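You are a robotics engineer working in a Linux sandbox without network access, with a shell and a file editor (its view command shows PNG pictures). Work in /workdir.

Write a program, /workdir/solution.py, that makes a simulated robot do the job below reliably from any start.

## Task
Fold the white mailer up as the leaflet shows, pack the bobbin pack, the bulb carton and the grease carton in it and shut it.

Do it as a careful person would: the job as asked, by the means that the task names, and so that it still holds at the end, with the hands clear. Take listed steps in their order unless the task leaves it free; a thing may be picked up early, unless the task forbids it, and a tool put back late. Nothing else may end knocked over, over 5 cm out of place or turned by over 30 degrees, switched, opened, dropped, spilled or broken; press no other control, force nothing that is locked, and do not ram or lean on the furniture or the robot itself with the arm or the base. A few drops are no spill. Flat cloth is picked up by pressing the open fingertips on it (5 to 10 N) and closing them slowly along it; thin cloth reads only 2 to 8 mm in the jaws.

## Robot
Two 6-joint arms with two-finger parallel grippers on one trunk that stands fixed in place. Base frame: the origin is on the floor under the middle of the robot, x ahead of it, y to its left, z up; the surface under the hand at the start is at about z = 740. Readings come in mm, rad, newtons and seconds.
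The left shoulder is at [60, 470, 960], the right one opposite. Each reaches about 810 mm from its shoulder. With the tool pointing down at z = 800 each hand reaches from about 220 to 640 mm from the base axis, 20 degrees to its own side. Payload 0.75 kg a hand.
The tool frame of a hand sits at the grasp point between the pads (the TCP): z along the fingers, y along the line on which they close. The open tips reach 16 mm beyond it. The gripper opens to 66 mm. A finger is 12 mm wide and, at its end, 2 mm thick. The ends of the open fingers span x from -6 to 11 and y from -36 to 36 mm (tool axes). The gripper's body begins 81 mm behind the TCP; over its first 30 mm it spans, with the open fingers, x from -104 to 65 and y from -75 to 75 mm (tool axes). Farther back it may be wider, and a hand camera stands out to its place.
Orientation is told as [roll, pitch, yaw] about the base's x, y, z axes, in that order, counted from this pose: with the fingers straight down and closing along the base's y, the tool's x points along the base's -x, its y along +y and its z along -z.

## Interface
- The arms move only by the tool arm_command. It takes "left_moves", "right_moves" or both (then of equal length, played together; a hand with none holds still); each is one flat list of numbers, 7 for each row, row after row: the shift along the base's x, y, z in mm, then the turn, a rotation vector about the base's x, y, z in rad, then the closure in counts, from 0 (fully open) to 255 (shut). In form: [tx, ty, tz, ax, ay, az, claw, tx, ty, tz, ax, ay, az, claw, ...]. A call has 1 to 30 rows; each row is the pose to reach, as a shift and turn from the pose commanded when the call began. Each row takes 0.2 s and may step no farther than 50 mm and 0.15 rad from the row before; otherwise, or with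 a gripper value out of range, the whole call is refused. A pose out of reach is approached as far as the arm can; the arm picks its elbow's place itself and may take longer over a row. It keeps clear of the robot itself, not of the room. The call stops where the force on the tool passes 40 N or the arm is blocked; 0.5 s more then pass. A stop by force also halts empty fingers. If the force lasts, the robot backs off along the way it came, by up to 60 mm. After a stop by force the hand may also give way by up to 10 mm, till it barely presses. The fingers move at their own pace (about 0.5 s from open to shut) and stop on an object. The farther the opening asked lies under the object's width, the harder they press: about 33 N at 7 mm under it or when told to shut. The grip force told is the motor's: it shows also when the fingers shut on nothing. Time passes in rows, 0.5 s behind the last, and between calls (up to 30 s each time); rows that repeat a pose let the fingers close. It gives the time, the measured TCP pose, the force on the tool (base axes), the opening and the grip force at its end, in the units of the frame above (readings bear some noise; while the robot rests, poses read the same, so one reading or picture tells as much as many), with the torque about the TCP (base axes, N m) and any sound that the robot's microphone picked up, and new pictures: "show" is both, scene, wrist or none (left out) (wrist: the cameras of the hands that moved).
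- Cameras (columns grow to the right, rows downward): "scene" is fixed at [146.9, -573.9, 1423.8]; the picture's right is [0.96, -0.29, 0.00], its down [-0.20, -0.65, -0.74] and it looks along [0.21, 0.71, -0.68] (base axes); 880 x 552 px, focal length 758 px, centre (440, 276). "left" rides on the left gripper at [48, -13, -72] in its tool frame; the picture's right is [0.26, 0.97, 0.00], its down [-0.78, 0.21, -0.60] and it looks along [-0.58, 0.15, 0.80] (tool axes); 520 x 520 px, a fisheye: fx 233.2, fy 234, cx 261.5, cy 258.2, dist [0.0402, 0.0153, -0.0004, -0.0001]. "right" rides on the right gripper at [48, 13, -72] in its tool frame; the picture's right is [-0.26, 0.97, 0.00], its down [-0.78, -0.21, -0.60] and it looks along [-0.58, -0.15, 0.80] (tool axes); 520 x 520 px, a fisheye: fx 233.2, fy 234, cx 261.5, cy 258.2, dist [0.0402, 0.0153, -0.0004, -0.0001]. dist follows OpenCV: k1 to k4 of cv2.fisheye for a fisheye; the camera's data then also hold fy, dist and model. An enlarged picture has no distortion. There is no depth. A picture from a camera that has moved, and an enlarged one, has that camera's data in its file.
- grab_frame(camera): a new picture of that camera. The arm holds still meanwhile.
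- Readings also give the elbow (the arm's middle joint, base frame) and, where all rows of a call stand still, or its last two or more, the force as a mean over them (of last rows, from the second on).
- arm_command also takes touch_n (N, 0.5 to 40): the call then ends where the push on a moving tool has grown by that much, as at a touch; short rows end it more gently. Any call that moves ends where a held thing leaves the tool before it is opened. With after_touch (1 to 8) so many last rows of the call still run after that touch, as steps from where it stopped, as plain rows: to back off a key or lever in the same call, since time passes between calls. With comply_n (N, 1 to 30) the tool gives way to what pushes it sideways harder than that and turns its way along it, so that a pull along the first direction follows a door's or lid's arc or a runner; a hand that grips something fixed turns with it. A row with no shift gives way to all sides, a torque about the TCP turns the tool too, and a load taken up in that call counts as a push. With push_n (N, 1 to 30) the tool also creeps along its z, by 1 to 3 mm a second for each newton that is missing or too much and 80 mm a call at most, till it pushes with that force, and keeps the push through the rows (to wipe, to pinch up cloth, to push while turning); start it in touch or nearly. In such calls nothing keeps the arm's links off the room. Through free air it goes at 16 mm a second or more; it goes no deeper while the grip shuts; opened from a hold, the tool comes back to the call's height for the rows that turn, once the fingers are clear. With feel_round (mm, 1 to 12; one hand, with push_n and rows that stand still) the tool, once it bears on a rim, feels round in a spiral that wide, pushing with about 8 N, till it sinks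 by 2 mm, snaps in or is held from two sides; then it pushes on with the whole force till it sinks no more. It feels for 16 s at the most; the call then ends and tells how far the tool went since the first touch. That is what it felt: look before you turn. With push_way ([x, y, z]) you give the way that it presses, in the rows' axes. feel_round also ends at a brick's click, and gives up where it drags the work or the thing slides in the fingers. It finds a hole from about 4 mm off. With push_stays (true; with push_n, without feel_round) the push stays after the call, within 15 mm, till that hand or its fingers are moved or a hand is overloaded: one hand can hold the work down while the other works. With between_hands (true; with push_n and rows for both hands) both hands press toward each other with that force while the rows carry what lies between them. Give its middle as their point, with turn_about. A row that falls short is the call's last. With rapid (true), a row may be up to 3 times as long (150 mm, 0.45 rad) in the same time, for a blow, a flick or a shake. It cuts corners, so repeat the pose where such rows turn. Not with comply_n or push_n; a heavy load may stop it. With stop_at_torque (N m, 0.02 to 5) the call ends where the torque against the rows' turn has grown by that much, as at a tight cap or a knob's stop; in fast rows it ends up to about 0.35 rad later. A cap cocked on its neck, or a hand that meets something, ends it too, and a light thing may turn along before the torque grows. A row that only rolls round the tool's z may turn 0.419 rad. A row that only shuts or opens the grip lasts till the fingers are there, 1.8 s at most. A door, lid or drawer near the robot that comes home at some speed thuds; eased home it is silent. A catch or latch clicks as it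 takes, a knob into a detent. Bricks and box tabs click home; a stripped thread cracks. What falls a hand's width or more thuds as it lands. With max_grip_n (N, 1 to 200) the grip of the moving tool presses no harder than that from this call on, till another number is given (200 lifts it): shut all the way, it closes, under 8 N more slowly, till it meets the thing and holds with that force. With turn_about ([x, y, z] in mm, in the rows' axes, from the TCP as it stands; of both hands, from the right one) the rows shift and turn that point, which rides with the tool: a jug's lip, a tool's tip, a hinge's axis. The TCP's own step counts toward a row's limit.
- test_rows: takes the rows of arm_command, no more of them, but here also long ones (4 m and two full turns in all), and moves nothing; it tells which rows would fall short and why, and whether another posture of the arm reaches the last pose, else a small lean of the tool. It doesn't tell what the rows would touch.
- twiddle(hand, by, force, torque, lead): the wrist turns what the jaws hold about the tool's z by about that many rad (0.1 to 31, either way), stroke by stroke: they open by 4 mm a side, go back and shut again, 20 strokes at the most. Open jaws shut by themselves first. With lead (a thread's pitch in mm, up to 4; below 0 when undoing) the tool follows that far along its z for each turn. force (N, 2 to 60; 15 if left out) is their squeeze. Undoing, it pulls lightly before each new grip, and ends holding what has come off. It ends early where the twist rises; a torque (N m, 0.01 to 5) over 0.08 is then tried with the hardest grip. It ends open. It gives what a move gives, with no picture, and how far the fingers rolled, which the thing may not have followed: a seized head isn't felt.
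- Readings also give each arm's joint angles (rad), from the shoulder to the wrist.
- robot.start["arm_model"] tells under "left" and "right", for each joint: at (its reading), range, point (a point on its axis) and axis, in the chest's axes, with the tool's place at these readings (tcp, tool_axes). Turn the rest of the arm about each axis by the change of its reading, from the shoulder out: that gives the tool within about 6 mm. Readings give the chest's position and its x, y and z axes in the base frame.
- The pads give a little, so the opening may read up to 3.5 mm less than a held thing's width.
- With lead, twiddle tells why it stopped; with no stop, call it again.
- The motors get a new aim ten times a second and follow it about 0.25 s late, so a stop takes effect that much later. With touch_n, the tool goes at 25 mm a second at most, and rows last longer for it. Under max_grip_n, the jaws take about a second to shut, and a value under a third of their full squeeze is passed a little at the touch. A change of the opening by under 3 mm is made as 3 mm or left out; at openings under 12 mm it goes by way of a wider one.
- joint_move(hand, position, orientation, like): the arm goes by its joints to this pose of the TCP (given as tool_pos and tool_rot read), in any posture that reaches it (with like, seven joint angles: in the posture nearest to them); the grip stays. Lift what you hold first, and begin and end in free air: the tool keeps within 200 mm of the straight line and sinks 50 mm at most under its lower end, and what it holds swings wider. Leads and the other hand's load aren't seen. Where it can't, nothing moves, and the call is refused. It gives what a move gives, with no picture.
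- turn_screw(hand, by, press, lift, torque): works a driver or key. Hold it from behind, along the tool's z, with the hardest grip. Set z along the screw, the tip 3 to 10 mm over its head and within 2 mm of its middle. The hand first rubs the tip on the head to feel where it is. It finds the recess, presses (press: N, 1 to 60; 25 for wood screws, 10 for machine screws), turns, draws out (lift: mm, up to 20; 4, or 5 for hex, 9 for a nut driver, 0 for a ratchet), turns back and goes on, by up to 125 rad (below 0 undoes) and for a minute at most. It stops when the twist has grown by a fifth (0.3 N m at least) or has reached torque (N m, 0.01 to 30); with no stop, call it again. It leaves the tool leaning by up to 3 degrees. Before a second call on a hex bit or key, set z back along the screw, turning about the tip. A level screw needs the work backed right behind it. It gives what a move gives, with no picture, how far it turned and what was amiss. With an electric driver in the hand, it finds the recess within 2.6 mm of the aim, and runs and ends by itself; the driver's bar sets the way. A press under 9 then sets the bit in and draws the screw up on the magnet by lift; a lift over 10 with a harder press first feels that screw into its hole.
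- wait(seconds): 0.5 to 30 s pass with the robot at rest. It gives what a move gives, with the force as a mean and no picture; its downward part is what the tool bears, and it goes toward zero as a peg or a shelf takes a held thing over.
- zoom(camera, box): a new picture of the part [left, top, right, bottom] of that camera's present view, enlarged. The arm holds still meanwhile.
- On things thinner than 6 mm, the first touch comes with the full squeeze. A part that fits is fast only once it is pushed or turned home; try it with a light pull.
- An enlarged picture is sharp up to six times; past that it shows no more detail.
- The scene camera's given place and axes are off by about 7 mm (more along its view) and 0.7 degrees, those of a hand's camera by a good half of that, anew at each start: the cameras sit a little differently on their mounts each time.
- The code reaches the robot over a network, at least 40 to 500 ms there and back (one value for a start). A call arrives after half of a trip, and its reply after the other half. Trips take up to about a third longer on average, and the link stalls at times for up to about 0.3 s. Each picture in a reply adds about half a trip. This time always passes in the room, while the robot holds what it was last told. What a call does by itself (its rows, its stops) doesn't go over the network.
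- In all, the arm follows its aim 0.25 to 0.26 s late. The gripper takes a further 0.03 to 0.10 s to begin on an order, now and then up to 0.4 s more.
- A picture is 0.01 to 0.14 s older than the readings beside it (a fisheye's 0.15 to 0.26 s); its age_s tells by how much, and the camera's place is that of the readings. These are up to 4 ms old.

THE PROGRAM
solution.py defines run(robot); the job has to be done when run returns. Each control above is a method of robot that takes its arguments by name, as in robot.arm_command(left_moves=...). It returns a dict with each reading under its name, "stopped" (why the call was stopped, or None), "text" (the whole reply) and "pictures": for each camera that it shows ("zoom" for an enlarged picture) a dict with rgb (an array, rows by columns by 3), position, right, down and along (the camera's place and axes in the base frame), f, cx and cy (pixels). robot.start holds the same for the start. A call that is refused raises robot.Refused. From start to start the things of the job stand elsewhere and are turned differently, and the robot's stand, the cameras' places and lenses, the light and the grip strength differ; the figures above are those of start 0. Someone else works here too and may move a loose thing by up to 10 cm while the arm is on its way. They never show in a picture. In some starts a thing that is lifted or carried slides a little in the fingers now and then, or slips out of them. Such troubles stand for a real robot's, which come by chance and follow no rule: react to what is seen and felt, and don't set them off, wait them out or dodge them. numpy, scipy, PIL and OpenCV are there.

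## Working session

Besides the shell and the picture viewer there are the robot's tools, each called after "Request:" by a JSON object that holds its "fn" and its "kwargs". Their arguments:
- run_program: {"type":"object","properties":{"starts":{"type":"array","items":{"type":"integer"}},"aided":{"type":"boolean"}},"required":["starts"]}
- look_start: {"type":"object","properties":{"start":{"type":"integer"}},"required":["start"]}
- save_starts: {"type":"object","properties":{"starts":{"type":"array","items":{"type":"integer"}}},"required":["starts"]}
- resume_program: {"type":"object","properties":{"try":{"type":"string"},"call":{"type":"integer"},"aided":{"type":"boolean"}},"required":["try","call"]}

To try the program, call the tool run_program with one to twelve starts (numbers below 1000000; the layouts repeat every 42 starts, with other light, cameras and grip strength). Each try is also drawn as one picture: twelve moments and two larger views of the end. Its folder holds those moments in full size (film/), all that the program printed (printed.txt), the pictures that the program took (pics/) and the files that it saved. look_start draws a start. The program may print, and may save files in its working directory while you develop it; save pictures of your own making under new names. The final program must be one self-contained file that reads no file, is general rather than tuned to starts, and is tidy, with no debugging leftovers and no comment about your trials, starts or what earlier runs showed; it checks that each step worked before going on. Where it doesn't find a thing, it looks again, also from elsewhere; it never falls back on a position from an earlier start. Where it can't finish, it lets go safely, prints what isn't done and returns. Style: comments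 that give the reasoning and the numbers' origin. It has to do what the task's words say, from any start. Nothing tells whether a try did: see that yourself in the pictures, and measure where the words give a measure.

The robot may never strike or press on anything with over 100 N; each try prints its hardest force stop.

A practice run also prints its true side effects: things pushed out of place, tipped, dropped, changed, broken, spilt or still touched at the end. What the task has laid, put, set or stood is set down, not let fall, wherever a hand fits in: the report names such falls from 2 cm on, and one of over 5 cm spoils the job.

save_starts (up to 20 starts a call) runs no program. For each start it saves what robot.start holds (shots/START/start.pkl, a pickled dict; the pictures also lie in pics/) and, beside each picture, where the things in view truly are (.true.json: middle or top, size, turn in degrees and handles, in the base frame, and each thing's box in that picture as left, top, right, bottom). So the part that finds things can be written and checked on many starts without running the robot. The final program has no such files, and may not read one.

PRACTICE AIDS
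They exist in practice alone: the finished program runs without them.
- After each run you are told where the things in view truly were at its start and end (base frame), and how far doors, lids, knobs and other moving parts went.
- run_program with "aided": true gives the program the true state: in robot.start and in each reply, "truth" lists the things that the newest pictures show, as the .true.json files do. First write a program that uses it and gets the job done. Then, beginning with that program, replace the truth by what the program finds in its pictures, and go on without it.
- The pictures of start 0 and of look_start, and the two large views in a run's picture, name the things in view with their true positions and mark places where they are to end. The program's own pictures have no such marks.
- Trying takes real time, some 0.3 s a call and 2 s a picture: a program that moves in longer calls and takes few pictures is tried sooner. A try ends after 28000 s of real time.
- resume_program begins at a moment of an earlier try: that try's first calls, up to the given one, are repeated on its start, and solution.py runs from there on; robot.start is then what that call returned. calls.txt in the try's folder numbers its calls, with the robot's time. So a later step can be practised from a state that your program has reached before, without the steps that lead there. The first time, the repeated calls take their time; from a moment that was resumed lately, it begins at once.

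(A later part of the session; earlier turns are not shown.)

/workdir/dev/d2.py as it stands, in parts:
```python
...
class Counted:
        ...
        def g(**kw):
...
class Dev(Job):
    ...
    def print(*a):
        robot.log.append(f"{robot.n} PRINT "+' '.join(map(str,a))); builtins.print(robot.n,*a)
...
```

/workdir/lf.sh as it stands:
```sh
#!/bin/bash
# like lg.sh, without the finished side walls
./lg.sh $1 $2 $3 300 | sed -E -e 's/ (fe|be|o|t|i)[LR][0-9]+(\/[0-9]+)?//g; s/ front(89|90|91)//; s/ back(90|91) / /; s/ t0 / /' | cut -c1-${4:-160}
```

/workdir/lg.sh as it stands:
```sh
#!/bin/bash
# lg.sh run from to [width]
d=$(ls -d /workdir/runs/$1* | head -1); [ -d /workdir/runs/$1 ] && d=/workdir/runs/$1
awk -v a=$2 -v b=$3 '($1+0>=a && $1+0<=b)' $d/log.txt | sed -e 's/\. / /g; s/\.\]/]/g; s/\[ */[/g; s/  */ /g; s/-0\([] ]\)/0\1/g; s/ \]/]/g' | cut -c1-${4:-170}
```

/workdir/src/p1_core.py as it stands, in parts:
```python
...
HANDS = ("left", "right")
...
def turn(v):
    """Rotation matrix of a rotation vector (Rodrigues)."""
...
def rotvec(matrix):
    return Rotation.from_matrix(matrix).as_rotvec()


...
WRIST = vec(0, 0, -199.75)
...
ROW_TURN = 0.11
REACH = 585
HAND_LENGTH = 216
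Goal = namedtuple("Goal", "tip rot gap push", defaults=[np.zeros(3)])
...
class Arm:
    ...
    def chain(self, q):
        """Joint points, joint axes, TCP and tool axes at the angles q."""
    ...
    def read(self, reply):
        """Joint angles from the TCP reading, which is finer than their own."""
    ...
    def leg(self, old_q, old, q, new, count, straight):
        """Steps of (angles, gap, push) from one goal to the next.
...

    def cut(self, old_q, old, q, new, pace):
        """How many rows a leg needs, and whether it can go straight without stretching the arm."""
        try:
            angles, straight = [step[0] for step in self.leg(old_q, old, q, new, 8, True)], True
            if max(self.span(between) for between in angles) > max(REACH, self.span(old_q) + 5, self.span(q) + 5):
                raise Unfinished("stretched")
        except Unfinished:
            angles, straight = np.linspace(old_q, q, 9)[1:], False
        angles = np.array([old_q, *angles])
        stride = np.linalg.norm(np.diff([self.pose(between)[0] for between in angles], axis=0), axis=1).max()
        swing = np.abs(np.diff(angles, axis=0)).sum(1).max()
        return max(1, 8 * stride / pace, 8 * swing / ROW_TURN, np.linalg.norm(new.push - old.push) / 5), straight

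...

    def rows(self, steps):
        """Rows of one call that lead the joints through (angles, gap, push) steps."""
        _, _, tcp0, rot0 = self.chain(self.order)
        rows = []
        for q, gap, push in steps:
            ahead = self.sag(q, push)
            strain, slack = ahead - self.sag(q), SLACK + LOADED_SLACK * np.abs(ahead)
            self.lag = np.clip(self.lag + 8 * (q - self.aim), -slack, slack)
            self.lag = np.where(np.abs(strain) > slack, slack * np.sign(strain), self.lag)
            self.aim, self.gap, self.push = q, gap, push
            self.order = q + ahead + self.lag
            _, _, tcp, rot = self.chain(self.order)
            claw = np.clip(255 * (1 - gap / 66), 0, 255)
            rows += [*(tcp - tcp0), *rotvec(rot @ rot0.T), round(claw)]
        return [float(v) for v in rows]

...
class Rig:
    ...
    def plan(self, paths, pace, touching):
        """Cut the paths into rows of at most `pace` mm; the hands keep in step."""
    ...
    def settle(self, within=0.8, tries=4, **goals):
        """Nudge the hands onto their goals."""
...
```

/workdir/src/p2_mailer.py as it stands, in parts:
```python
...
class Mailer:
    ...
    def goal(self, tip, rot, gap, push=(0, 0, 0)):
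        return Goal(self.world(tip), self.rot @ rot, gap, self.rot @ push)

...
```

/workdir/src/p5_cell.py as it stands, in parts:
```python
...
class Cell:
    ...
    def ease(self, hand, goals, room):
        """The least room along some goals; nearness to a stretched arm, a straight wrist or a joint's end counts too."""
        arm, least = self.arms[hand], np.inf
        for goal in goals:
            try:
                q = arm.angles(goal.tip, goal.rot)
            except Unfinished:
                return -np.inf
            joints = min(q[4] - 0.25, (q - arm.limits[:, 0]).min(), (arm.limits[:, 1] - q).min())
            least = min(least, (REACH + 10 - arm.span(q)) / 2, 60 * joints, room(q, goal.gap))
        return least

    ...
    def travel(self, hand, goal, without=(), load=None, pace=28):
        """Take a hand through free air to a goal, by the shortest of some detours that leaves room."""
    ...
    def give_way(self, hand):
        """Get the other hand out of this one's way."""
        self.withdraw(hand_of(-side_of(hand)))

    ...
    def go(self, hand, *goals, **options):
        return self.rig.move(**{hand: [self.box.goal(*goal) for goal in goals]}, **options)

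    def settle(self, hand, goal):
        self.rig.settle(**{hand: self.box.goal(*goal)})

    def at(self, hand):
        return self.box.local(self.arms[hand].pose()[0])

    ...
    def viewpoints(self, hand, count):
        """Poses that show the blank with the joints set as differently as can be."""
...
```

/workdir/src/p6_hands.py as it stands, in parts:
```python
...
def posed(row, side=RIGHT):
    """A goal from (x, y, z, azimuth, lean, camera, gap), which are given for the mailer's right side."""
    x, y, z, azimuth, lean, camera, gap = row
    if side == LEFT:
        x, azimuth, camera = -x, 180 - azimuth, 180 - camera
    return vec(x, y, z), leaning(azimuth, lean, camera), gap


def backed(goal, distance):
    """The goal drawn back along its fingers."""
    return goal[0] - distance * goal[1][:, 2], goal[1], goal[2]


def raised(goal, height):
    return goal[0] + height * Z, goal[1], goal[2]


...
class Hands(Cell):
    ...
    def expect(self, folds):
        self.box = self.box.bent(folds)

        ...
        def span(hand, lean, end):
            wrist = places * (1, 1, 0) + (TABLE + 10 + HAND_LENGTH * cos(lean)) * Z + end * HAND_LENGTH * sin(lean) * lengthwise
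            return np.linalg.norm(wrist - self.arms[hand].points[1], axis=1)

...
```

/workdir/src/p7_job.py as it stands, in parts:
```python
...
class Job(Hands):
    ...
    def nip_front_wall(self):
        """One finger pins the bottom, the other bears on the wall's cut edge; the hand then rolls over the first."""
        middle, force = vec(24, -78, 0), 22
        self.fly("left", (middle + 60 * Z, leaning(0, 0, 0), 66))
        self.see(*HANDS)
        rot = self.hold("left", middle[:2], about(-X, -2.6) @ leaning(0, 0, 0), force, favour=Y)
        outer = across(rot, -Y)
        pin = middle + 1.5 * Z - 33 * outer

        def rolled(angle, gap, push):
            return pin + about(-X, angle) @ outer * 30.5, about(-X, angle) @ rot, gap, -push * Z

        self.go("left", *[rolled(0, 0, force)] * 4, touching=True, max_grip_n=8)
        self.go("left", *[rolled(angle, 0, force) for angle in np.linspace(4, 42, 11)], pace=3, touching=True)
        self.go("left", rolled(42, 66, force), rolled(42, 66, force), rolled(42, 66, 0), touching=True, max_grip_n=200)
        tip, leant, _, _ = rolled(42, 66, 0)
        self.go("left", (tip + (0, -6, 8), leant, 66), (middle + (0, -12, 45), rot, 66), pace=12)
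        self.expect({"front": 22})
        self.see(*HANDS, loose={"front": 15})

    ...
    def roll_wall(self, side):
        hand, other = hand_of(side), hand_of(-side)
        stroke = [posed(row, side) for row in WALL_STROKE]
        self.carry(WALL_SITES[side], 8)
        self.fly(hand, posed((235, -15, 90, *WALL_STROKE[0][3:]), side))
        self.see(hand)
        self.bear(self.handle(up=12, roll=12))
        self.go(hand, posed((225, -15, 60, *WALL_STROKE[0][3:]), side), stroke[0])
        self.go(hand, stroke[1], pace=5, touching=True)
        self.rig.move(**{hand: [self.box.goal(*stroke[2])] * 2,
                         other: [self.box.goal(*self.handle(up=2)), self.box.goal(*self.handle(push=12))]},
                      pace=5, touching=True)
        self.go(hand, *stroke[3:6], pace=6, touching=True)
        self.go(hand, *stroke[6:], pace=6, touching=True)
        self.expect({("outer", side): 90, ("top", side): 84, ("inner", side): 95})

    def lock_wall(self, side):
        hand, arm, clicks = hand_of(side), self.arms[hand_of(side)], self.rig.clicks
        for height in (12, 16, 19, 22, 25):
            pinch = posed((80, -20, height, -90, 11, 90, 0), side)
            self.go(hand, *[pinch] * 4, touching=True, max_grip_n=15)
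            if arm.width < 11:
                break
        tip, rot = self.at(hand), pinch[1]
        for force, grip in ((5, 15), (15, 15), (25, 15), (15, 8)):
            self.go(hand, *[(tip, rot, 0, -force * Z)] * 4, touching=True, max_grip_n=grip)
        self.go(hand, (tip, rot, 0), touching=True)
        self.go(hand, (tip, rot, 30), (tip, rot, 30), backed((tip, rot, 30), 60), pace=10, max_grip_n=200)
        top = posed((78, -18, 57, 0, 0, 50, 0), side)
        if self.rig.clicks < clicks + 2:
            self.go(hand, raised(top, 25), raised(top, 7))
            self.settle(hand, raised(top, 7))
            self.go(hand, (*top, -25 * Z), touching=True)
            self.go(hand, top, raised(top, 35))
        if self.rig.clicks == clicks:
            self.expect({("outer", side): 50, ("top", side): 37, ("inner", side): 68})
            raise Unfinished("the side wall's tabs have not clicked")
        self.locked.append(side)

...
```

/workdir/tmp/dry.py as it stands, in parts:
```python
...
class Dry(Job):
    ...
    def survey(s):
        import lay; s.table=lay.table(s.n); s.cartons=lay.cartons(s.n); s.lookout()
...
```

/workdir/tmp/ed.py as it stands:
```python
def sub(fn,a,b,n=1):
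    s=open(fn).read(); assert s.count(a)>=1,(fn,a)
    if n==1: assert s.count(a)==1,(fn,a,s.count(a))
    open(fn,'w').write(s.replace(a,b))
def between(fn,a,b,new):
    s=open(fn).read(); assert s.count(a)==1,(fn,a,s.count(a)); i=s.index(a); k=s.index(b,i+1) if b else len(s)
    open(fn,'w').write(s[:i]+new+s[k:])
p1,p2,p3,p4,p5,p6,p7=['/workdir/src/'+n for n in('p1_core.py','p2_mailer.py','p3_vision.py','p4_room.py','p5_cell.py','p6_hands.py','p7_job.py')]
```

```bash
cd /workdir; ./lg.sh 094_start3 386 424 170 | sed -E 's/ (feL|beL|wL)-?[0-9]+(\/[0-9]+)?//g'; echo;  ./lg.sh 094_start3 455 480 170 | sed -E 's/ (feL|beL|wL)-?[0-9]+(\/[0-9]+)?//g'
```

```text
386 grab l[-32.4 -57 38.8] g30 F[6 6 -4] [1 3 0] t0 front81 back80 feR81 beR85
387 grab l[-31.7 -55.5 40.5] g2 F[-2 -3 0] [0 2 0] t1 front88 back79 feR81 beR84
388 square_lid l[-32.2 -54.3 39.4] g2 F[-2 -2 6] [2 2 0] t0 front88 back79 feR81 beR84
389 square_lid r[167 64.4 152.8] g57 F[5 -8 1] [2 2 0] t0 front88 back79 feR81 beR84
390 square_lid r[135.2 78.5 147.4] g57 F[7 -9 1] [2 2 0] t0 front88 back79 feR81 beR84
391 square_lid r[87.4 75.5 109.6] g2 F[7 -11 2] [2 2 0] t0 front88 back79 feR81 beR84
392 square_lid r[88.5 48.6 111.7] g2 F[-7 11 -3] [2 2 0] t0 front88 back92 feR81 beR84
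393 square_lid r[136.7 47.2 147] g40 F[-7 8 -5] [2 2 0] t0 front88 back88 feR81 beR84
393 SEE square_lid err [1.3 -0.4 -1] 
395 square_lid l[-29.8 -57.7 39.3] g2 F[-2 -1 0] [-1 0 1] t0 front88 back87 feR81 beR84
396 carry l[-28.4 -57.8 49.5] g2 F[3 2 -6] [-2 -2 1] t5 front83 back86 feR81 beR84
397 carry l[-30.6 -60.2 39.7] g2 F[0 2 4] [-5 1 1] t0 front88 back86 feR81 beR84
398 roll_wall r[217.1 -4.5 100.4] g8 F[-5 8 -4] [-5 1 1] t0 front88 back86 feR81 beR84
399 roll_wall r[233.9 -14.5 90.4] g0 F[-5 7 -5] [-5 1 1] t0 front88 back86 feR81 beR84
399 SEE roll_wall err [-0.5 -1.6 -0.7] 
401 roll_wall l[-40.4 -54.1 62] g2 F[5 6 -5] [1 3 1] t12 front87 back85 oL5 tL2 feR81 beR84
402 roll_wall r[207.7 -12.8 33.2] g0 F[5 -6 4] [1 3 1] t12 front87 back85 oL5 tL2 feR81 beR84
403 roll_wall r[176.2 -13.9 37.2] g0 F[5 -6 3] [2 5 1] t12 front87 back85 oL5 tL2 feR81 beR84
404 roll_wall l[-31.4 -53.9 39.2] g2 F[-7 -6 10] r[154.6 -14.5 50.5] g0 F[2 1 -6] [1 2 1] t0 front88 back85 tL2 feR83 beR84 oR38 tR9 iR8
405 roll_wall r[113.7 -18.1 62.5] g58 F[10 -7 2] [1 0 0] t2 front89 back85 feR90 beR90 oR90 tR5 iR3
406 roll_wall r[69.6 -20.3 14.4] g30 F[10 -5 4] [2 2 1] t0 front88 back83 feR90 beR90 oR90 tR82 iR72
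407 lock_wall r[80.3 -22.2 12.5] g11 F[-4 1 -1] [1 0 1] t0 front88 back84 feR90 beR90 oR90 tR70 iR108
408 lock_wall r[81.4 -22 12.9] g8 F[-10 4 -4] [1 0 1] t0 front88 back84 feR90 beR90 oR90 tR70 iR110
409 lock_wall r[81.6 -22.2 12.8] g8 F[-13 9 0] [1 0 0] t0 front88 back84 feR90 beR90 oR90 tR70 iR110
410 lock_wall r[81.7 -22.2 12.7] g8 F[1 1 9] [1 0 0] t0 front88 back84 feR90 beR90 oR90 tR70 iR110
411 lock_wall r[81.9 -22 12.5] g8 F[-8 5 19] [1 0 0] t0 front88 back84 feR90 beR90 oR90 tR71 iR109
412 lock_wall r[82.1 -22.8 12.3] g8 F[4 -2 8] [1 -1 0] t0 front88 back84 feR90 beR90 oR90 tR72 iR108
413 lock_wall r[82.8 -23.9 12.3] g8 F[5 -2 2] [0 -2 0] t0 front88 back84 feR90 beR90 oR90 tR72 iR108
414 lock_wall r[85.9 -37.4 66.7] g30 F[-4 2 -4] [0 -2 0] t0 front88 back84 feR86 beR85 oR56 tR45 iR65
415 lock_wall r[73.8 -15.9 69.8] g0 F[-1 1 3] [1 -2 0] t0 front88 back84 feR85 beR85 oR51 tR44 iR64
416 lock_wall r[78.1 -16.8 63] g0 F[-17 11 -2] [1 -2 0] t0 front88 back84 feR84 beR85 oR48 tR47 iR69
417 lock_wall r[78.7 -17.1 64.1] g0 F[-16 12 -2] [1 -2 0] t0 front88 back84 feR84 beR85 oR48 tR47 iR69
418 lock_wall r[78.5 -17.5 64.2] g0 F[-13 9 -3] [1 -2 0] t0 front88 back84 feR84 beR85 oR48 tR47 iR68
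419 lock_wall r[77 -19.1 57.8] g0 F[3 0 19] [1 -2 0] t0 front88 back84 feR85 beR89 oR50 tR44 iR77
420 lock_wall r[77.1 -19.9 95] g0 F[-2 1 -4] [1 -2 0] t0 front88 back84 feR85 beR85 oR49 tR44 iR64
420 PRINT Trying again: the side wall's tabs have not clicked.
421 let_go l[-28.7 -54.4 39.1] g2 F[-4 -3 2] [1 -2 0] t0 front88 back84 feR85 beR85 oR49 tR44 iR64
422 let_go l[-56.2 -56.1 77.4] g30 F[5 6 -6] [1 -2 0] t0 front88 back84 feR84 beR85 oR49 tR44 iR64
423 get_clear l[-91.8 -55.3 124.9] g30 F[5 7 -3] [1 -2 0] t0 front88 back84 feR84 beR85 oR49 tR44 iR64
424 get_clear r[74.3 -21.6 125.7] g0 F[-2 1 -5] [1 -2 0] t0 front88 back84 feR84 beR85 oR49 tR44 iR64
424 SEE review err [0 -1.5 -0.3] tR49/44 iR58/64

455 carry l[-30.6 -55.7 39.8] g2 F[-3 -5 5] [0 0 0] t0 front88 back86 feR85 beR88 oR49 tR44 iR64
456 roll_wall r[219.7 -7 100.7] g6 F[-4 5 -4] [1 -1 1] t0 front88 back86 feR85 beR88 oR49 tR44 iR64
457 roll_wall r[234.7 -17.1 90.4] g0 F[-4 6 -4] [1 -1 1] t0 front88 back86 feR85 beR88 oR49 tR44 iR64
457 SEE roll_wall err [0.7 -0.1 -1.4] tR48/44 iR57/64
459 roll_wall l[-42.3 -60.2 60.7] g2 F[3 3 -6] [-5 3 0] t12 front88 back86 oL5 tL2 iL2 feR84 beR88 oR49 tR44 iR64
460 roll_wall r[206.2 -12.2 32.4] g0 F[3 -4 5] [-6 4 0] t12 front87 back86 oL5 tL2 iL2 feR84 beR88 oR49 tR44 iR64
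461 roll_wall r[177.5 -14 38.3] g0 F[5 -6 4] [-6 4 0] t12 front87 back86 oL5 tL2 iL2 feR84 beR85 oR49 tR44 iR64
462 roll_wall l[-32.7 -58.5 39.7] g2 F[-6 -5 9] r[153.4 -14 52] g0 F[0 1 -4] [-4 1 0] t0 front89 back86 iL2 feR85 beR85 oR49 tR44 iR64
463 roll_wall r[113.2 -20.7 61.9] g58 F[8 -6 1] [-3 1 0] t0 front89 back86 iL2 feR85 beR85 oR49 tR44 iR64
464 roll_wall r[74.1 -20.3 12.8] g29 F[12 -6 4] [-3 0 0] t0 front89 back85 iL2 feR89 beR89 oR88 tR66 iR94
465 lock_wall r[82.3 -22.7 11.6] g9 F[-10 4 0] [-4 -1 0] t0 front89 back85 iL2 feR90 beR90 oR90 tR70 iR110
466 lock_wall r[83.1 -24.3 11.3] g8 F[-7 4 -1] [-5 -2 -1] t1 front89 back85 iL2 feR90 beR90 oR90 tR70 iR110
467 lock_wall r[83.4 -24.5 11] g9 F[0 0 8] [-5 -3 -1] t0 front89 back85 iL2 feR90 beR90 oR90 tR71 iR109
468 lock_wall r[83.6 -24.5 10.6] g9 F[-10 6 16] [-5 -3 -1] t0 front88 back85 iL2 feR90 beR90 oR90 tR72 iR108
469 lock_wall r[83.6 -24.7 10.5] g9 F[-7 3 8] [-5 -3 -1] t0 front88 back85 iL2 feR90 beR90 oR90 tR73 iR107
470 lock_wall r[83.7 -24.8 10.6] g9 F[-10 5 2] [-5 -3 -1] t0 front88 back85 iL2 feR90 beR90 oR90 tR73 iR107
471 lock_wall r[87.9 -37.6 66.9] g30 F[-3 2 -5] [-5 -3 -1] t0 front88 back85 iL2 feR90 beR90 oR90 tR73 iR106
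472 lock_wall r[75.6 -14 69.4] g0 F[-1 0 4] [-5 -3 -1] t0 front88 back85 iL2 feR90 beR90 oR90 tR73 iR106
473 lock_wall r[76.9 -17.7 63.3] g0 F[-4 1 2] [-5 -3 -1] t0 front88 back85 iL2 feR90 beR90 oR90 tR73 iR106
474 lock_wall r[78 -18.8 59.7] g0 F[-17 11 -3] [-5 -3 -1] t0 front88 back85 iL2 feR90 beR90 oR90 tR73 iR106
475 lock_wall r[77.5 -18.6 66.1] g0 F[-1 -1 -4] [-5 -3 -1] t0 front88 back85 iL2 feR90 beR90 oR90 tR73 iR106
476 lock_wall r[78.7 -17 61.3] g0 F[-17 10 -3] [-5 -3 -1] t0 front88 back85 iL2 feR90 beR90 oR90 tR73 iR106
477 ! click, click 
477 lock_wall r[78.7 -17.7 56.5] g0 F[-8 5 18] [-5 -3 -1] t0 front88 back85 iL2 feR90 beR90 oR90 tR89 iR92
478 lock_wall r[80.1 -18.9 93.7] g0 F[-2 2 -6] [-5 -3 -1] t0 front88 back85 iL2 feR89 beR89 oR89 tR88 iR91
479 let_go l[-28.9 -59.4 39.9] g2 F[-2 -3 1] [-5 -3 -1] t0 front88 back85 iL2 feR89 beR89 oR89 tR88 iR91
480 let_go l[-59.4 -60.4 75.3] g30 F[4 5 -5] [-5 -3 -1] t0 front88 back85 iL2 feR89 beR89 oR89 tR88 iR91
480 == 9 the left side wall
```

```bash
cd /workdir; cat > tmp/t35.py <<'E'
import re,glob,sys
for d in sorted(sum([glob.glob(f'/workdir/runs/{r}*') for r in sys.argv[1:]],[])):
    cur=''; 
    for L in open(d+'/log.txt'):
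        w=L.split()
        if w[1]=='lock_wall':
            s='R' if w[2][0]=='r' else 'L'; m=re.search(r'\[(.*?)\] g(\d+) F\[(.*?)\]',L); p=[float(x) for x in m.group(1).split()]; F=[float(x) for x in m.group(3).split()]
            t=re.search(f' t{s}(\\d+)',L); cur+=(s if not cur else '')+f" {p[2]:.1f}/g{m.group(2)}/{F[2]:.0f}/{t.group(1) if t else '?'}"
        elif w[1]=='!' and cur: cur+=' *'
        elif cur: print(d[-7:],' '.join(cur.split()[:12])); cur=''
E
python3 tmp/t35.py 093 094
```

```text
_start0 R 13.5/g15/-0/74 13.6/g8/-5/71 13.6/g8/6/71 13.5/g8/12/71 12.8/g9/19/79 * 9.0/g9/5/81 9.0/g9/0/81 69.8/g30/-4/81
_start0 L 15.3/g19/-4/82 15.7/g9/-6/72 15.8/g9/-2/72 15.7/g9/8/72 15.1/g9/15/74 * 12.8/g9/5/81 12.8/g9/-2/81 74.2/g30/-5/81
_start1 R 13.9/g9/-0/71 13.9/g8/0/71 14.1/g8/8/71 13.9/g8/17/72 13.8/g8/8/73 13.8/g8/1/73 67.8/g30/-5/73 68.0/g0/3/73 62.5/g0/1/73 65.8/g0/-1/73 61.5/g0/-1/73
_start1 L 14.0/g17/-3/77 13.9/g9/-9/71 13.8/g9/8/72 13.6/g9/10/72 * 12.9/g9/17/80 9.6/g9/5/80 9.4/g9/-0/80 70.3/g30/-4/80
_start2 R 14.6/g10/-3/69 14.4/g9/-2/71 14.4/g9/9/72 13.6/g9/16/78 * 9.6/g9/7/81 9.7/g9/-2/81 73.0/g30/-4/80
_start2 L 14.1/g19/-0/82 14.3/g9/-5/71 14.2/g9/7/71 13.9/g9/8/72 12.9/g9/13/79 * 11.0/g9/4/81 11.1/g9/-0/81 73.6/g30/-5/80
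_start4 R 13.8/g15/-0/73 13.8/g8/-3/71 13.7/g8/-0/71 13.7/g8/9/71 13.5/g8/19/72 13.5/g8/8/73 13.5/g8/0/73 72.1/g30/-3/73 65.2/g0/3/73 62.7/g0/1/73 63.1/g0/-4/73
_start4 L 14.2/g18/0/78 14.1/g9/-4/71 14.1/g9/0/71 13.8/g9/7/71 13.5/g9/17/74 * 11.4/g9/5/81 11.4/g9/-0/81 70.9/g30/-6/80
_start7 R 14.8/g15/-4/74 14.6/g9/-6/71 14.6/g9/5/71 14.4/g9/10/72 13.9/g9/17/78 * 13.4/g9/8/81 13.5/g9/1/81 69.3/g30/-5/81
_start7 L 15.2/g18/1/79 14.9/g9/-5/71 15.0/g9/1/71 15.0/g9/8/72 14.0/g9/16/79 13.8/g9/8/80 13.7/g9/-0/80 72.5/g30/-5/80 64.6/g0/3/80 64.3/g0/2/80 *
start10 R 14.3/g12/-0/70 15.1/g8/-5/72 14.6/g8/0/72 14.5/g8/9/72 14.1/g8/17/75 11.1/g9/6/80 11.1/g9/1/80 72.6/g30/-4/79 60.0/g0/3/79 64.0/g0/0/79 *
start10 L 14.0/g18/-1/79 14.6/g9/-5/72 14.5/g9/1/72 14.1/g9/6/73 13.2/g9/15/74 11.5/g9/3/80 11.8/g9/0/80 72.3/g30/-5/80 65.1/g0/3/80 64.3/g0/2/80 59.7/g0/-4/80
_start3 R 12.5/g11/-1/70 12.9/g8/-4/70 12.8/g8/0/70 12.7/g8/9/70 12.5/g8/19/71 12.3/g8/8/72 12.3/g8/2/72 66.7/g30/-4/45 69.8/g0/3/44 63.0/g0/-2/47 64.1/g0/-2/47
_start3 R 11.6/g9/-0/70 11.3/g8/-1/70 11.0/g9/8/71 10.6/g9/16/72 10.5/g9/8/73 10.6/g9/2/73 66.9/g30/-5/73 69.4/g0/4/73 63.3/g0/2/73 59.7/g0/-3/73 66.1/g0/-4/73
_start3 L 14.8/g19/-4/83 14.8/g9/-8/71 14.9/g9/-1/71 14.7/g9/6/71 14.4/g9/15/75 * 11.7/g9/4/80 11.6/g9/-1/80 73.7/g30/-4/80
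start31 R 13.8/g9/0/71 13.9/g9/-0/71 13.7/g9/10/72 13.1/g9/17/78 13.0/g9/9/79 13.0/g9/2/79 72.1/g30/-3/79 63.8/g0/2/79 59.2/g0/-4/79 69.0/g0/-4/79 64.1/g0/3/79
start31 L 15.2/g14/-4/72 15.2/g9/-8/71 15.4/g9/3/71 15.0/g9/6/72 13.9/g9/14/80 * 12.2/g9/4/80 12.1/g9/-0/80 74.8/g30/-6/80
start36 R 14.5/g15/-1/74 14.3/g9/-4/72 14.2/g8/-0/72 14.1/g8/10/72 13.8/g9/18/75 * 9.7/g9/5/81 9.7/g9/0/81 69.8/g30/-5/80
start36 L 13.6/g17/-1/76 13.7/g9/-5/71 13.1/g9/8/72 13.1/g9/9/72 12.7/g9/17/75 * 10.2/g9/5/82 10.4/g9/1/82 70.3/g30/-5/82
start38 R 13.0/g9/-1/71 13.1/g9/1/71 13.2/g9/10/71 12.7/g9/20/75 12.5/g9/11/76 12.4/g9/3/76 68.9/g30/-4/76 62.4/g0/4/76 63.4/g0/0/76 * 57.1/g0/20/89
start38 L 14.2/g19/-3/81 14.7/g9/-7/71 14.8/g9/0/71 14.1/g9/7/72 * 12.7/g9/18/80 11.9/g9/6/80 12.0/g9/1/80 72.4/g30/-6/80
```

```bash
cd /workdir/tmp; cat > t36.py <<'E'
from dry import *
class D2(Dry):
    def move(s,pace=28,touching=False,**o):
        paths={h:(o[h] if isinstance(o[h],list) else [o[h]]) for h in HANDS if h in o}
        plans=s.rig.plan(paths,pace,touching)
        for h,steps in plans.items():
            a=s.arms[h]; q0=a.q; R=np.array(a.rows(steps)).reshape(-1,7); R=np.vstack([np.zeros(7),R])
            d=np.linalg.norm(np.diff(R[:,:3],axis=0),axis=1).max(); r=max(np.linalg.norm(rotvec(turn(b[3:6])@turn(c[3:6]).T)) for b,c in zip(R,R[1:]))
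            Q=np.degrees([q for q,_,_ in steps]); W=[a.chain(q)[0] for q,_,_ in steps]
            rad=min(np.linalg.norm((w[4]-w[0])[:2]) for w in W); sp=min(a.span(q) for q,_,_ in steps)
            if V or d>45 or r>.14 or len(steps)>60: print(s.n,h,len(steps),round(d),round(r,2),'rad',round(rad),'span',round(sp),Q[-1].round(),'q5min',Q[:,4].min().round())
            a.q=a.aim=steps[-1][0]; a.gap=a.width=steps[-1][1]
        return True
V='-v' in sys.argv
for n in map(int,[a for a in sys.argv[1:] if a!='-v']):
    J=D2(n,n); J.n=n; J.tag='0'; J.survey(); c=J.cartons; J.cartons={}
    for hand in HANDS:
        J.give_way(hand); G=J.viewpoints(hand,7)
        if len(G)<7: print(n,hand,len(G),'views')
        for g in G: J.travel(hand,g)
E
timeout 300 python3 t36.py -v 19
```

```text
19 left 7 20 0.02 rad 318 span 444 [41. -8. 97.  1. 89. 44.] q5min 83.0
19 right 5 25 0.02 rad 444 span 528 [56. 17. 66. -1. 99. 56.] q5min 89.0
19 left 20 1 0.04 rad 243 span 369 [ 59. -22. 116. -28.  68.  68.] q5min 68.0
19 right 19 6 0.03 rad 393 span 479 [ 70.   7.  87. -32.  79.  74.] q5min 79.0
19 right 31 9 0.03 rad 321 span 368 [ 31.  -3. 116.  11.  62.  25.] q5min 62.0
19 left 64 7 0.07 rad 249 span 372 [  76.   49.   48.  -29.  110. -112.] q5min 69.0
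19 left 59 10 0.03 rad 176 span 199 [ 84. -19. 153. -64.  35. -91.] q5min 35.0
19 left 193 21 1.29 rad 5 span 132 [-40. -74. 166.  43.  96. -26.] q5min 35.0
19 left 160 29 1.45 rad 20 span 145 [ 47.  13. 115.   1.  50.   5.] q5min 50.0
19 left 118 9 0.15 rad 52 span 157 [118. -65. 161. -41.  81.  30.] q5min 50.0
19 left 92 6 0.09 rad 64 span 129 [ 39. -57. 167.  28.  31.  65.] q5min 31.0
19 left 80 9 0.04 rad 74 span 139 [ 32.  53.  49.  24. 111. 127.] q5min 32.0
19 left 58 13 0.04 rad 275 span 331 [ 10. -11. 125.  14.  63.   7.] q5min 63.0
19 right 57 11 0.07 rad 323 span 369 [  53.   30.   94.   50.   32. -167.] q5min 32.0
19 right 31 11 0.07 rad 454 span 459 [  92.   35.   77.  -47.   58. -163.] q5min 33.0
19 right 34 12 0.07 rad 500 span 512 [  43.   51.   52.   42.   73. -157.] q5min 58.0
19 right 54 21 0.05 rad 546 span 567 [ 95.  45.  52. -43.  90.   8.] q5min 73.0
19 right 27 16 0.07 rad 516 span 523 [62. 39. 72. 12. 52. 11.] q5min 52.0
19 right 53 19 0.03 rad 313 span 339 [ 87.   1. 123. -49.  26. 132.] q5min 26.0
19 right 27 9 0.03 rad 319 span 345 [ 99.  31.  80. -46.  63. 167.] q5min 28.0
```

```bash
cd /workdir/tmp; cat > e1.py <<'E'
exec(open('/workdir/tmp/ed.py').read())
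between(p1,"    def cut(self, old_q","        angles = np.array([old_q, *angles])",'''    def cut(self, old_q, old, q, new, pace):
        """How many rows a leg needs, and whether it can go straight without stretching or cramping the arm."""
        try:
            angles = [step[0] for step in self.leg(old_q, old, q, new, 8, True)]
            straight = min(map(self.latitude, angles)) > min(10, self.latitude(old_q) - 5, self.latitude(q) - 5)
        except Unfinished:
            straight = False
        if not straight:
            angles = np.linspace(old_q, q, 9)[1:]
''')
sub(p1,'''    def rows(self, steps):''','''    def latitude(self, q):
        """How far the wrist is from the end of its reach, and from the shoulder's axis, near which the arm whips round."""
        points, _, tcp, rot = self.chain(q)
        return min(REACH + 10 - self.span(q), np.linalg.norm((tcp + rot @ WRIST - points[0])[:2]) - CRAMP)

    def rows(self, steps):''')
sub(p1,"REACH = 585\n","REACH, CRAMP = 585, 185\n")
sub(p5,"(REACH + 10 - arm.span(q)) / 2","arm.latitude(q) / 2")
between(p7,"        self.go(\"left\", rolled(42, 66, force), rolled(42, 66, force)","        self.expect({\"front\": 22})",'''        self.go("left", rolled(42, 0, 8), *[rolled(42, 66, 8)] * 3, rolled(42, 66, 0), touching=True, max_grip_n=200)
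        tip, leant, _, _ = rolled(42, 66, 0)
        self.go("left", (tip + (0, -6, 8), leant, 66), (middle + (0, -12, 45), rot, 66), pace=12)
''')
between(p7,"        for force, grip in ((5, 15)","        if self.rig.clicks == clicks:",'''        for force, grip in ((5, 15), (15, 15), (25, 15), (31, 15), (18, 8)):
            if self.rig.clicks == clicks and self.at(hand)[2] > tip[2] - 2.5:
                self.go(hand, *[(tip, rot, 0, -force * Z)] * 4, touching=True, max_grip_n=grip)
        self.go(hand, (tip, rot, 0), touching=True)
        self.go(hand, (tip, rot, 30), (tip, rot, 30), backed((tip, rot, 30), 60), pace=10, max_grip_n=200)
        top = posed((78, -18, 57, 0, 0, 50, 0), side)
        self.go(hand, raised(top, 25), raised(top, 9))
        self.settle(hand, raised(top, 9), within=1.5)
        self.go(hand, (*top, -25 * Z), touching=True)
        self.go(hand, top, raised(top, 35))
''')
sub(p5,'''    def settle(self, hand, goal):
        self.rig.settle(**{hand: self.box.goal(*goal)})''','''    def settle(self, hand, goal, **options):
        self.rig.settle(**{hand: self.box.goal(*goal)}, **options)''')
sub(p7,'("top", side): 84, ("inner", side): 95','("top", side): 88, ("inner", side): 92')
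E
python3 e1.py; export OMP_NUM_THREADS=1 OPENBLAS_NUM_THREADS=1; (timeout 400 python3 t36.py $(seq 0 20) > v1.txt 2>&1 & timeout 400 python3 t36.py $(seq 21 41) > v2.txt 2>&1; wait); cat v1.txt v2.txt | awk '$3>75 || $4>40 || $5>0.12 || /views/ || /rror/' | cut -c1-120 | head -40; cd ..; ./lf.sh 094_start10 550 580 140;  ./lg.sh 094_start31 84 104 140
```

```text
2 left 77 12 0.05 rad 202 span 211 [ 19.  -6. 151.  92.  22. -55.] q5min 22.0
3 left 80 7 0.05 rad 258 span 372 [  13.   52.   48.   17.   97. -167.] q5min 71.0
6 left 88 8 0.05 rad 209 span 213 [  3.  55.  48.  24. 110. 100.] q5min 24.0
19 left 79 7 0.07 rad 239 span 276 [ 32.  53.  49.  24. 111. 127.] q5min 72.0
30 left 78 6 0.05 rad 249 span 369 [  18.   43.   50.   17.  103. -166.] q5min 71.0
32 left 82 6 0.06 rad 210 span 214 [ 24.  -1. 150. 103.  25. -28.] q5min 25.0
33 left 79 11 0.06 rad 215 span 223 [  3.  -4. 148.  76.  38. -57.] q5min 38.0
36 left 79 7 0.05 rad 251 span 370 [  19.   41.   54.   22.   88. -165.] q5min 68.0
550 carry r[32 -56.8 41.6] g2 F[0 4 -7] [-6 2 1] t1 back90
551 carry r[29 -59.1 43.3] g2 F[0 2 7] [-7 7 0] BOB:9:7:12 BUL:51:5:16 GRE:-45:2:13
552 let_go r[29 -59.1 43.3] g2 F[-1 2 6] [-6 7 0] back90
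553 let_go r[56.8 -59 76.6] g30 F[-6 6 -5] [-6 7 0] back90
554 fold_wing r[136.8 22.7 138.9] g39 F[2 -9 2] [-6 7 0] back90
555 fold_wing r[164.6 92.6 130.8] g45 F[2 -12 2] [-6 7 0] back90
556 take_flap l[-119.5 22.9 212.9] g45 F[-6 -6 0] [-6 7 0] back90
557 take_flap l[-20.6 44.4 224.2] g36 F[-7 -7 -1] [-6 7 0] back90
557 SEE take_flap err [1.2 -1 0.4] wL-4/0
560 take_flap l[22.2 35.6 179.4] g36 F[-7 -7 2] [1 -6 0] t3 lid-3 BUL:51:5:19 GRE:-45:3:16
561 take_flap l[21.9 37.8 179.3] g36 F[-7 -5 0] [1 -6 -1] t4 lid-3
562 take_flap l[22.8 35.8 178.9] g36 F[5 3 2] [2 -6 -1] t3 lid-3
563 take_flap l[21.1 35.8 177.9] g36 F[2 0 -4] [2 -6 -1] t3 lid-3
564 take_flap l[21.5 37.4 179.2] g36 F[3 2 -5] [3 -6 -1] t3 lid-3
565 take_flap l[20 52.6 176.1] g0 F[-7 -9 0] [3 -6 -1] t4 lid-3
565 PRINT Trying again: the tuck flap is not between the fingers.
566 get_clear l[-22.6 54 218.8] g0 F[7 9 -2] [4 -5 -2] BUL:50:5:16 GRE:-46:2:13
567 get_clear r[221 123.2 156.2] g45 F[1 -16 2] [4 -5 -2] back90
568 lookout l[-206.4 -38.4 293.9] g0 F[4 6 1] [4 -5 -2] back90
569 lookout l[-243.6 -57.9 312.2] g0 F[6 5 3] [4 -5 -2] back90
570 lookout r[128.4 -55 285.9] g7 F[-10 8 3] [4 -5 -2] back90
571 lookout r[116.6 -82.8 310.8] g0 F[-10 7 4] [4 -5 -2] back90
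567 SEE review err [3 -1.3 1]
574 fold_wing r[165.9 92.4 131.9] g46 F[3 -13 3] [-3 1 -1] back90
575 take_flap l[-63.7 33.9 239.8] g29 F[-6 -7 -2] [-3 1 -1] back90
576 take_flap l[-20.3 59.9 224.1] g35 F[-5 -7 0] [-3 1 -1] back90
576 SEE take_flap err [-0.1 1.8 0.9]
579 take_flap l[22.5 57.6 180.5] g35 F[-8 -8 0] [0 -2 -1] back90
580 take_flap l[21.8 58.4 180.9] g35 F[-7 -10 0] [0 -2 -1] back90
84 withdraw r[-88.5 -346.9 188] g63 F[7 4 0] [0 0 0] t0 
85 drag l[-94.7 61.2 84.5] g65 F[-4 8 2] [0 0 0] t0 
86 drag l[-110.1 -1.3 54.7] g65 F[-3 9 2] [0 0 0] t0 
86 SEE drag err [0.1 -0.8 0.1] 
88 hold l[-110.6 2.1 13.8] g65 F[2 -1 3] [0 1 0] t0 
89 hold l[-110.8 -1.2 2.3] g64 F[2 -3 13] [0 1 0] t0 
90 hold l[-111.5 -0.1 2.5] g65 F[-1 4 14] [0 1 0] t0 
91 hold l[-111.2 -0.6 2.3] g64 F[1 0 16] [0 1 0] t0 
92 hold l[-111.2 -0.6 2.2] g64 F[3 -6 16] [0 1 0] t0 
93 hold l[-111.3 -0.7 2.2] g64 F[2 -2 16] [0 1 0] t0 
94 hold l[-111.2 -0.7 2.2] g64 F[-1 3 14] [0 1 0] t0 
95 drag l[-96.4 125.1 2.4] g66 F[1 -10 15] [-30 66 -34] t0 
96 drag l[-70.7 138.4 2.9] g66 F[-6 2 11] [-17 79 -41] t0 
97 drag l[-70 139 2.8] g66 F[0 -10 12] [-17 80 -41] t0 
98 drag l[-70.2 140 2.9] g66 F[2 -11 11] [-17 81 -41] t0 
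99 drag l[-109.1 0.3 2.6] g65 F[-3 0 16] [60 55 51] t0 
100 unhold l[-106.8 0 53.3] g65 F[-2 0 -5] [58 56 51] t0 
100 SEE drag err [-58 -56.3 -51.1] 
101 PRINT Trying again: the mailer does not look as it should.
102 get_clear l[-106 -1 113] g65 F[-1 0 -5] [58 56 51] t0 
103 get_clear r[389.9 0.4 248.4] g63 F[0 0 -6] [58 56 51] t0 
104 lookout l[-147.6 -7.6 310.1] g0 F[-1 2 -4] [58 56 51] t0 
103 SEE review err [0.1 -1.2 -0.6] 
```

```bash
cd /workdir; for r in 3 10 31 36 38; do echo $r $(grep -E "BOB|BUL|GRE" runs/094_start$r/log.txt | awk '{s=$1" "$2; for(i=3;i<=NF;i++) if($i~/^(BOB|BUL|GRE)/) s=s" "$i; print s";"}'); done | cut -c1-900; ./lf.sh 094_start36 557 592 150
```

```text
3 540 put BOB:-1:-0:26; 541 put BOB:-4:6:33; 542 put BOB:0:4:33; 543 put BOB:-1:2:27; 544 put BOB:-2:5:32; 545 put BOB:0:2:11; 597 put BUL:42:4:36; 598 put BUL:43:3:21; 599 put BUL:48:3:16; 613 put GRE:-32:0:33; 614 put GRE:-34:5:35; 615 put GRE:-34:2:33; 616 put GRE:-37:6:25; 617 put GRE:-42:5:13; 627 grab BOB:-0:5:12; 690 prefold BOB:0:2:12; 693 prefold GRE:-42:3:13; 713 tuck GRE:-45:4:13; 716 tuck BUL:51:3:16; 719 tuck BUL:54:3:16;
10 463 put BOB:1:4:28; 465 put BOB:-1:3:27; 466 put BOB:-1:4:31; 468 put BOB:-1:3:11; 520 put BUL:42:4:37; 521 put BUL:44:5:18; 535 put GRE:-41:4:31; 536 put GRE:-45:4:33; 537 put GRE:-42:4:32; 538 put BOB:-11:4:23 GRE:-50:6:23; 539 put BOB:9:6:11 BUL:49:5:16 GRE:-45:3:13; 549 grab BOB:9:7:16 BUL:51:5:21 GRE:-44:3:18; 551 carry BOB:9:7:12 BUL:51:5:16 GRE:-45:2:13; 560 take_flap BUL:51:5:19 GRE:-45:3:16; 566 get_clear BUL:50:5:16 GRE:-46:2:13; 630 prefold BOB:7:5:12; 631 prefold BUL:50:2:16; 655 tuck BUL:53:4:16; 656 tuck GRE:-49:1:13;
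31 528 put BOB:-1:3:30; 529 put BOB:-1:4:13; 544 put BUL:42:7:36; 548 put BUL:42:5:20; 549 put BUL:46:6:16; 565 put GRE:-41:7:37; 566 put GRE:-42:3:32; 567 put GRE:-40:5:38; 568 put GRE:-44:5:36; 569 put GRE:-40:5:35; 570 put GRE:-44:6:21; 571 put BUL:49:8:16 GRE:-48:5:13; 583 carry BOB:2:5:12; 647 prefold BOB:1:2:11; 674 tuck GRE:-51:5:13; 676 tuck BUL:52:7:16;
36 432 put BOB:-3:4:31; 433 put BOB:-2:3:11; 449 put BUL:39:8:39; 450 put BUL:42:7:37; 451 put BUL:44:6:18; 452 put BUL:47:6:16; 473 put GRE:-36:4:35; 474 put GRE:-39:6:37; 478 put GRE:-39:5:28; 479 put BUL:44:5:16 GRE:-44:4:13; 507 fold_wing BOB:-3:5:11; 551 prefold BOB:-3:2:12; 574 tuck GRE:-47:3:13; 580 tuck BUL:47:5:16;
38 480 put BOB:-1:3:35; 481 put BOB:-0:5:16; 482 put BOB:-2:6:11; 513 put BUL:41:1:37; 514 put BUL:43:2:19; 515 put BUL:48:2:16; 553 put GRE:-38:6:38; 554 put GRE:-39:5:28; 555 put BUL:45:2:16 GRE:-47:5:13; 568 carry BOB:-4:7:14; 571 let_go BOB:-5:7:11; 623 take_flap BUL:45:4:16; 625 prefold BUL:45:1:16; 642 tuck GRE:-47:3:13; 651 tuck BOB:-4:4:11; 654 tuck GRE:-50:4:13; 657 tuck BUL:48:3:16;
557 == 16 shutting the lid
558 tuck l[-96.9 86.2 63.9] g0 F[-6 -11 4] [-2 -1 -1] lid26 flap56 wL87 wR90
559 tuck l[-12.8 66.2 39.9] g0 F[-8 -13 5] [-2 -1 -1] lid26 flap56 wL87 wR90
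560 tuck l[-12.3 66.1 40.5] g0 F[-6 -12 4] [-2 -1 -1] lid26 flap56 wL87 wR90
561 tuck l[-11.6 67.6 44.3] g0 F[-6 -9 2] [-2 -1 -1] lid26 flap56 wL87 wR90
562 tuck l[-11.3 68.1 41.8] g0 F[6 10 -3] [-2 -1 -1] lid26 flap56 wL87 wR90
563 tuck l[-13.1 65.1 38.8] g0 F[9 14 -7] [-2 -1 -1] lid26 flap56 wL87 wR90
564 tuck l[-12.6 57.2 43.3] g0 F[8 14 -6] [-4 -2 0] lid26 flap56 wL87 wR90
564 SEE tuck err [3.8 2.6 -0.1]
567 tuck r[72.6 -28.2 185.8] g36 F[5 -9 2] [-4 -3 0] lid26 flap56 wL87 wR90
568 tuck r[6.4 5.6 173.6] g42 F[-5 4 2] [-5 -3 0] lid26 flap56 wL87 wR90
569 tuck r[-11.3 6.5 153.4] g42 F[13 -9 -1] [-5 -2 0] lid26 flap57 wL87 wR90
569 SEE tuck err [1.8 1.9 0.4]
571 tuck r[-13.6 -14.3 129.3] g42 F[-13 10 0] [-2 -1 -1] lid43 flap64 wL87 wR90
572 tuck r[-11 -38.3 100.2] g42 F[-12 9 -1] [-1 -1 0] lid57 flap64 wL88 wR90
573 tuck l[-13.3 59.2 44] g0 F[6 11 -5] r[-13.4 -37.8 97.8] g39 F[-10 5 -1] [-2 1 -1] lid57 flap76 wL88 wR90
574 tuck l[-13 58.6 43.8] g0 F[1 5 -2] r[-12.7 -32.3 96.8] g34 F[-10 3 1] [-2 0 -1] lid56 flap101 wL88 wR90 GRE:-47:3:13
575 tuck l[-13.4 58.1 42.5] g0 F[1 5 0] r[-12.3 -29.4 95.5] g28 F[-2 -3 6] [-2 0 0] lid56 flap119 wL88 wR90
576 tuck l[-13.3 57.5 42] g0 F[-7 -5 5] r[-10.9 -27.3 92.6] g28 F[-2 -2 6] [-3 0 0] lid55 flap124 wL88 wR90
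577 tuck l[-11.1 57.4 42] g0 F[-6 -7 5] r[-10.4 -30.5 82.8] g28 F[-2 -2 6] [-3 -1 0] lid61 flap126 wL88 wR90
578 tuck l[-12.5 55.2 38.6] g0 F[2 6 -2] r[-10.1 -35.6 71] g29 F[-1 -2 5] [-5 -1 1] lid70 flap124 wL88 wR90
579 tuck l[-10.8 57.5 45] g0 F[1 0 -4] r[-12.9 -41.2 75.9] g37 F[1 0 -3] [-6 2 1] lid68 flap103 wL88 wR90
580 tuck l[-67.8 75.1 55] g0 F[8 12 -6] [-6 3 1] lid68 flap103 wL88 wR90 BUL:47:5:16
581 tuck r[-12 -47.5 85.4] g46 F[10 -8 3] [-8 1 1] lid70 flap103 wL88 wR90
582 shut r[-11.1 -50.4 75.5] g46 F[-1 0 4] [-8 0 2] lid78 flap99 wL88 wR90
583 shut r[-11 -51.4 69.2] g46 F[-2 1 4] [-8 0 2] lid83 flap96 wL89 wR90
584 shut r[-11 -51.9 61.1] g46 F[-1 1 5] [-8 0 2] lid90 flap90 wL89 wR90
585 shut r[-10.6 -51.9 58.5] g46 F[-7 6 9] [-8 0 2] lid91 flap88 wL89 wR90
586 shut r[-10.5 -51.8 58.4] g46 F[0 2 9] [-8 0 2] lid91 flap88 wL89 wR90
587 shut r[-10.5 -51.9 58.4] g46 F[-7 7 11] [-8 0 2] lid91 flap88 wL89 wR90
589 shut r[-11.2 -53.6 109.6] g46 F[-1 0 -6] [-9 -1 2] lid91 flap88 wL89 wR90
589 SEE shut err [-0.9 -1.9 -0.1] front95/89 flap81/88
592 withdraw l[-275.1 24.5 147.8] g45 F[4 9 -2] [1 2 0] lid91 flap88 wL89 wR90
```

```bash
cd /workdir; ./lf.sh 094_start10 523 541 150; ./lf.sh 094_start31 560 572 150; ./lf.sh 094_start3 600 618 150
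```

```text
523 FIND bulb carton [395.6 23.8 126.8] err [-0.4 1.8] local [45.7 4.1 16]
523 == 12 packing the grease carton
524 pack r[-37.5 4.8 96] g66 F[6 -13 0] [-3 3 -1] back90
524 SEE pack err [0.6 1.2 0.9] back95/90
526 pick r[147.2 -61.1 130] g66 F[3 -12 0] [-1 -1 -1] back90
527 pick r[226.3 -87.3 68.1] g66 F[0 0 3] [-1 -1 -1] back90
529 pick r[226.1 -84.7 29.6] g55 F[0 -12 3] [-1 -1 -1] back90
530 pick r[226.8 -85.2 7.8] g55 F[-1 0 4] [-1 -1 -1] back90
531 pick r[225.2 -85.7 9.4] g27 F[1 -3 0] [-1 -1 -1] back90
532 pick r[226.9 -83.8 20.8] g27 F[-1 10 -4] [-1 -1 -1] back90
533 put r[77.5 -45.2 143.7] g27 F[-1 2 -4] [-1 -1 -1] back90
534 put r[-36.8 7.4 89.6] g27 F[7 -13 1] [-1 -1 -1] back90
535 put r[-39.6 3.3 32] g27 F[1 1 2] [-1 -1 -1] GRE:-41:4:31
536 put r[-43.2 3.5 34] g27 F[7 -12 3] [-1 -1 -1] GRE:-45:4:33
537 put r[-41.1 3.8 33.5] g27 F[-4 4 0] [-1 -1 -1] GRE:-42:4:32
538 put r[-50.2 7 24.3] g27 F[-1 0 6] [1 2 0] BOB:-11:4:23 GRE:-50:6:23
539 put r[-30.2 4.5 80.2] g34 F[-2 1 -5] [-1 2 -1] BOB:9:6:11 BUL:49:5:16 GRE:-45:3:13
540 FIND grease carton [340.3 103.1 125.8] err [-2.7 3.1] local [-44 4.5 13]
540 == 13 the lid's right wing
541 grab r[23.6 -39.5 135] g31 F[-4 14 -1] [-1 2 -1] back90
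560 pick r[199 -207.4 8] g27 F[-1 -2 4] [0 -1 0] back89
561 pick r[199.1 -207 21.4] g27 F[-1 -1 -5] [0 -1 0] back89
562 put r[91.4 -155.1 122.5] g27 F[0 0 -6] [0 -1 0] back89
563 put r[-16.5 -66.1 153] g27 F[6 -11 -1] [0 -1 0] back89
564 put r[-34.8 1.8 85.2] g27 F[7 -13 0] [0 -1 0] back89
565 put r[-41.4 6.2 35.3] g27 F[8 -13 3] [0 -1 0] back89 GRE:-41:7:37
566 put r[-42.3 1.9 29.9] g27 F[-7 12 -2] [0 -1 0] back89 GRE:-42:3:32
567 put r[-39.6 4.5 36] g27 F[-1 0 -5] [0 -1 0] back89 GRE:-40:5:38
568 put r[-43.6 4.5 33.8] g27 F[7 -15 2] [0 -1 0] back89 GRE:-44:5:36
569 put r[-40.1 4.2 33.4] g27 F[-9 14 -5] [0 -1 0] back89 GRE:-40:5:35
570 put r[-44.5 5 18.8] g27 F[8 -13 4] [0 -1 0] back89 GRE:-44:6:21
571 put r[-36 4.2 85.9] g34 F[-1 0 -4] [0 -2 -1] back89 BUL:49:8:16 GRE:-48:5:13
572 FIND grease carton [339.7 103.6 123.6] err [0.7 -1.4] local [-48.1 4.4 13]
572 == 13 the lid's right wing
600 FIND bulb carton [392.3 24.2 124.7] err [3.3 -3.8] local [39.5 2.5 16]
600 == 12 packing the grease carton
601 pack r[-34.4 2.7 92.1] g66 F[6 -13 1] [-1 4 0] back89
601 SEE pack err [3.1 -7.1 0.1]
603 pick r[68.8 -105 110.7] g66 F[-4 9 -2] [-3 7 0] back89
604 pick r[132.9 -165.3 67] g66 F[0 0 2] [-3 7 0] back89
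606 pick r[129 -165.3 29.1] g54 F[-1 1 3] [-3 7 0] back89
607 pick r[131.4 -164.3 28.6] g54 F[1 -2 0] [-3 7 0] back89
608 pick r[131.6 -164.9 7.5] g54 F[-1 1 3] [-3 7 0] back89
609 pick r[131.4 -166.2 9.4] g27 F[0 6 0] [-3 7 0] back89
610 pick r[131.4 -166.8 18.9] g27 F[1 0 -6] [-3 7 0] back89
611 put r[27.8 -63.9 116.6] g27 F[3 -7 1] [-3 7 0] back89
612 put r[-36.3 2.6 86.3] g27 F[6 -12 1] [-3 7 0] back89
613 put r[-39.7 1.7 32.3] g27 F[4 -10 5] [-3 7 0] back89 GRE:-32:0:33
614 put r[-41.9 6.2 34.1] g27 F[7 -12 2] [-3 7 0] back89 GRE:-34:5:35
615 put r[-41.1 3.2 33] g27 F[-4 9 -6] [-3 7 0] back89 GRE:-34:2:33
616 put r[-45.8 8.7 24.9] g27 F[7 -11 8] [-2 9 1] back89 GRE:-37:6:25
617 put r[-33.8 0.1 77.5] g34 F[-3 3 -5] [-2 4 3] back89 GRE:-42:5:13
618 FIND grease carton [342.5 98.1 127.5] err [2.5 -1.9] local [-51.1 2.5 13]
618 == 13 the lid's right wing
```

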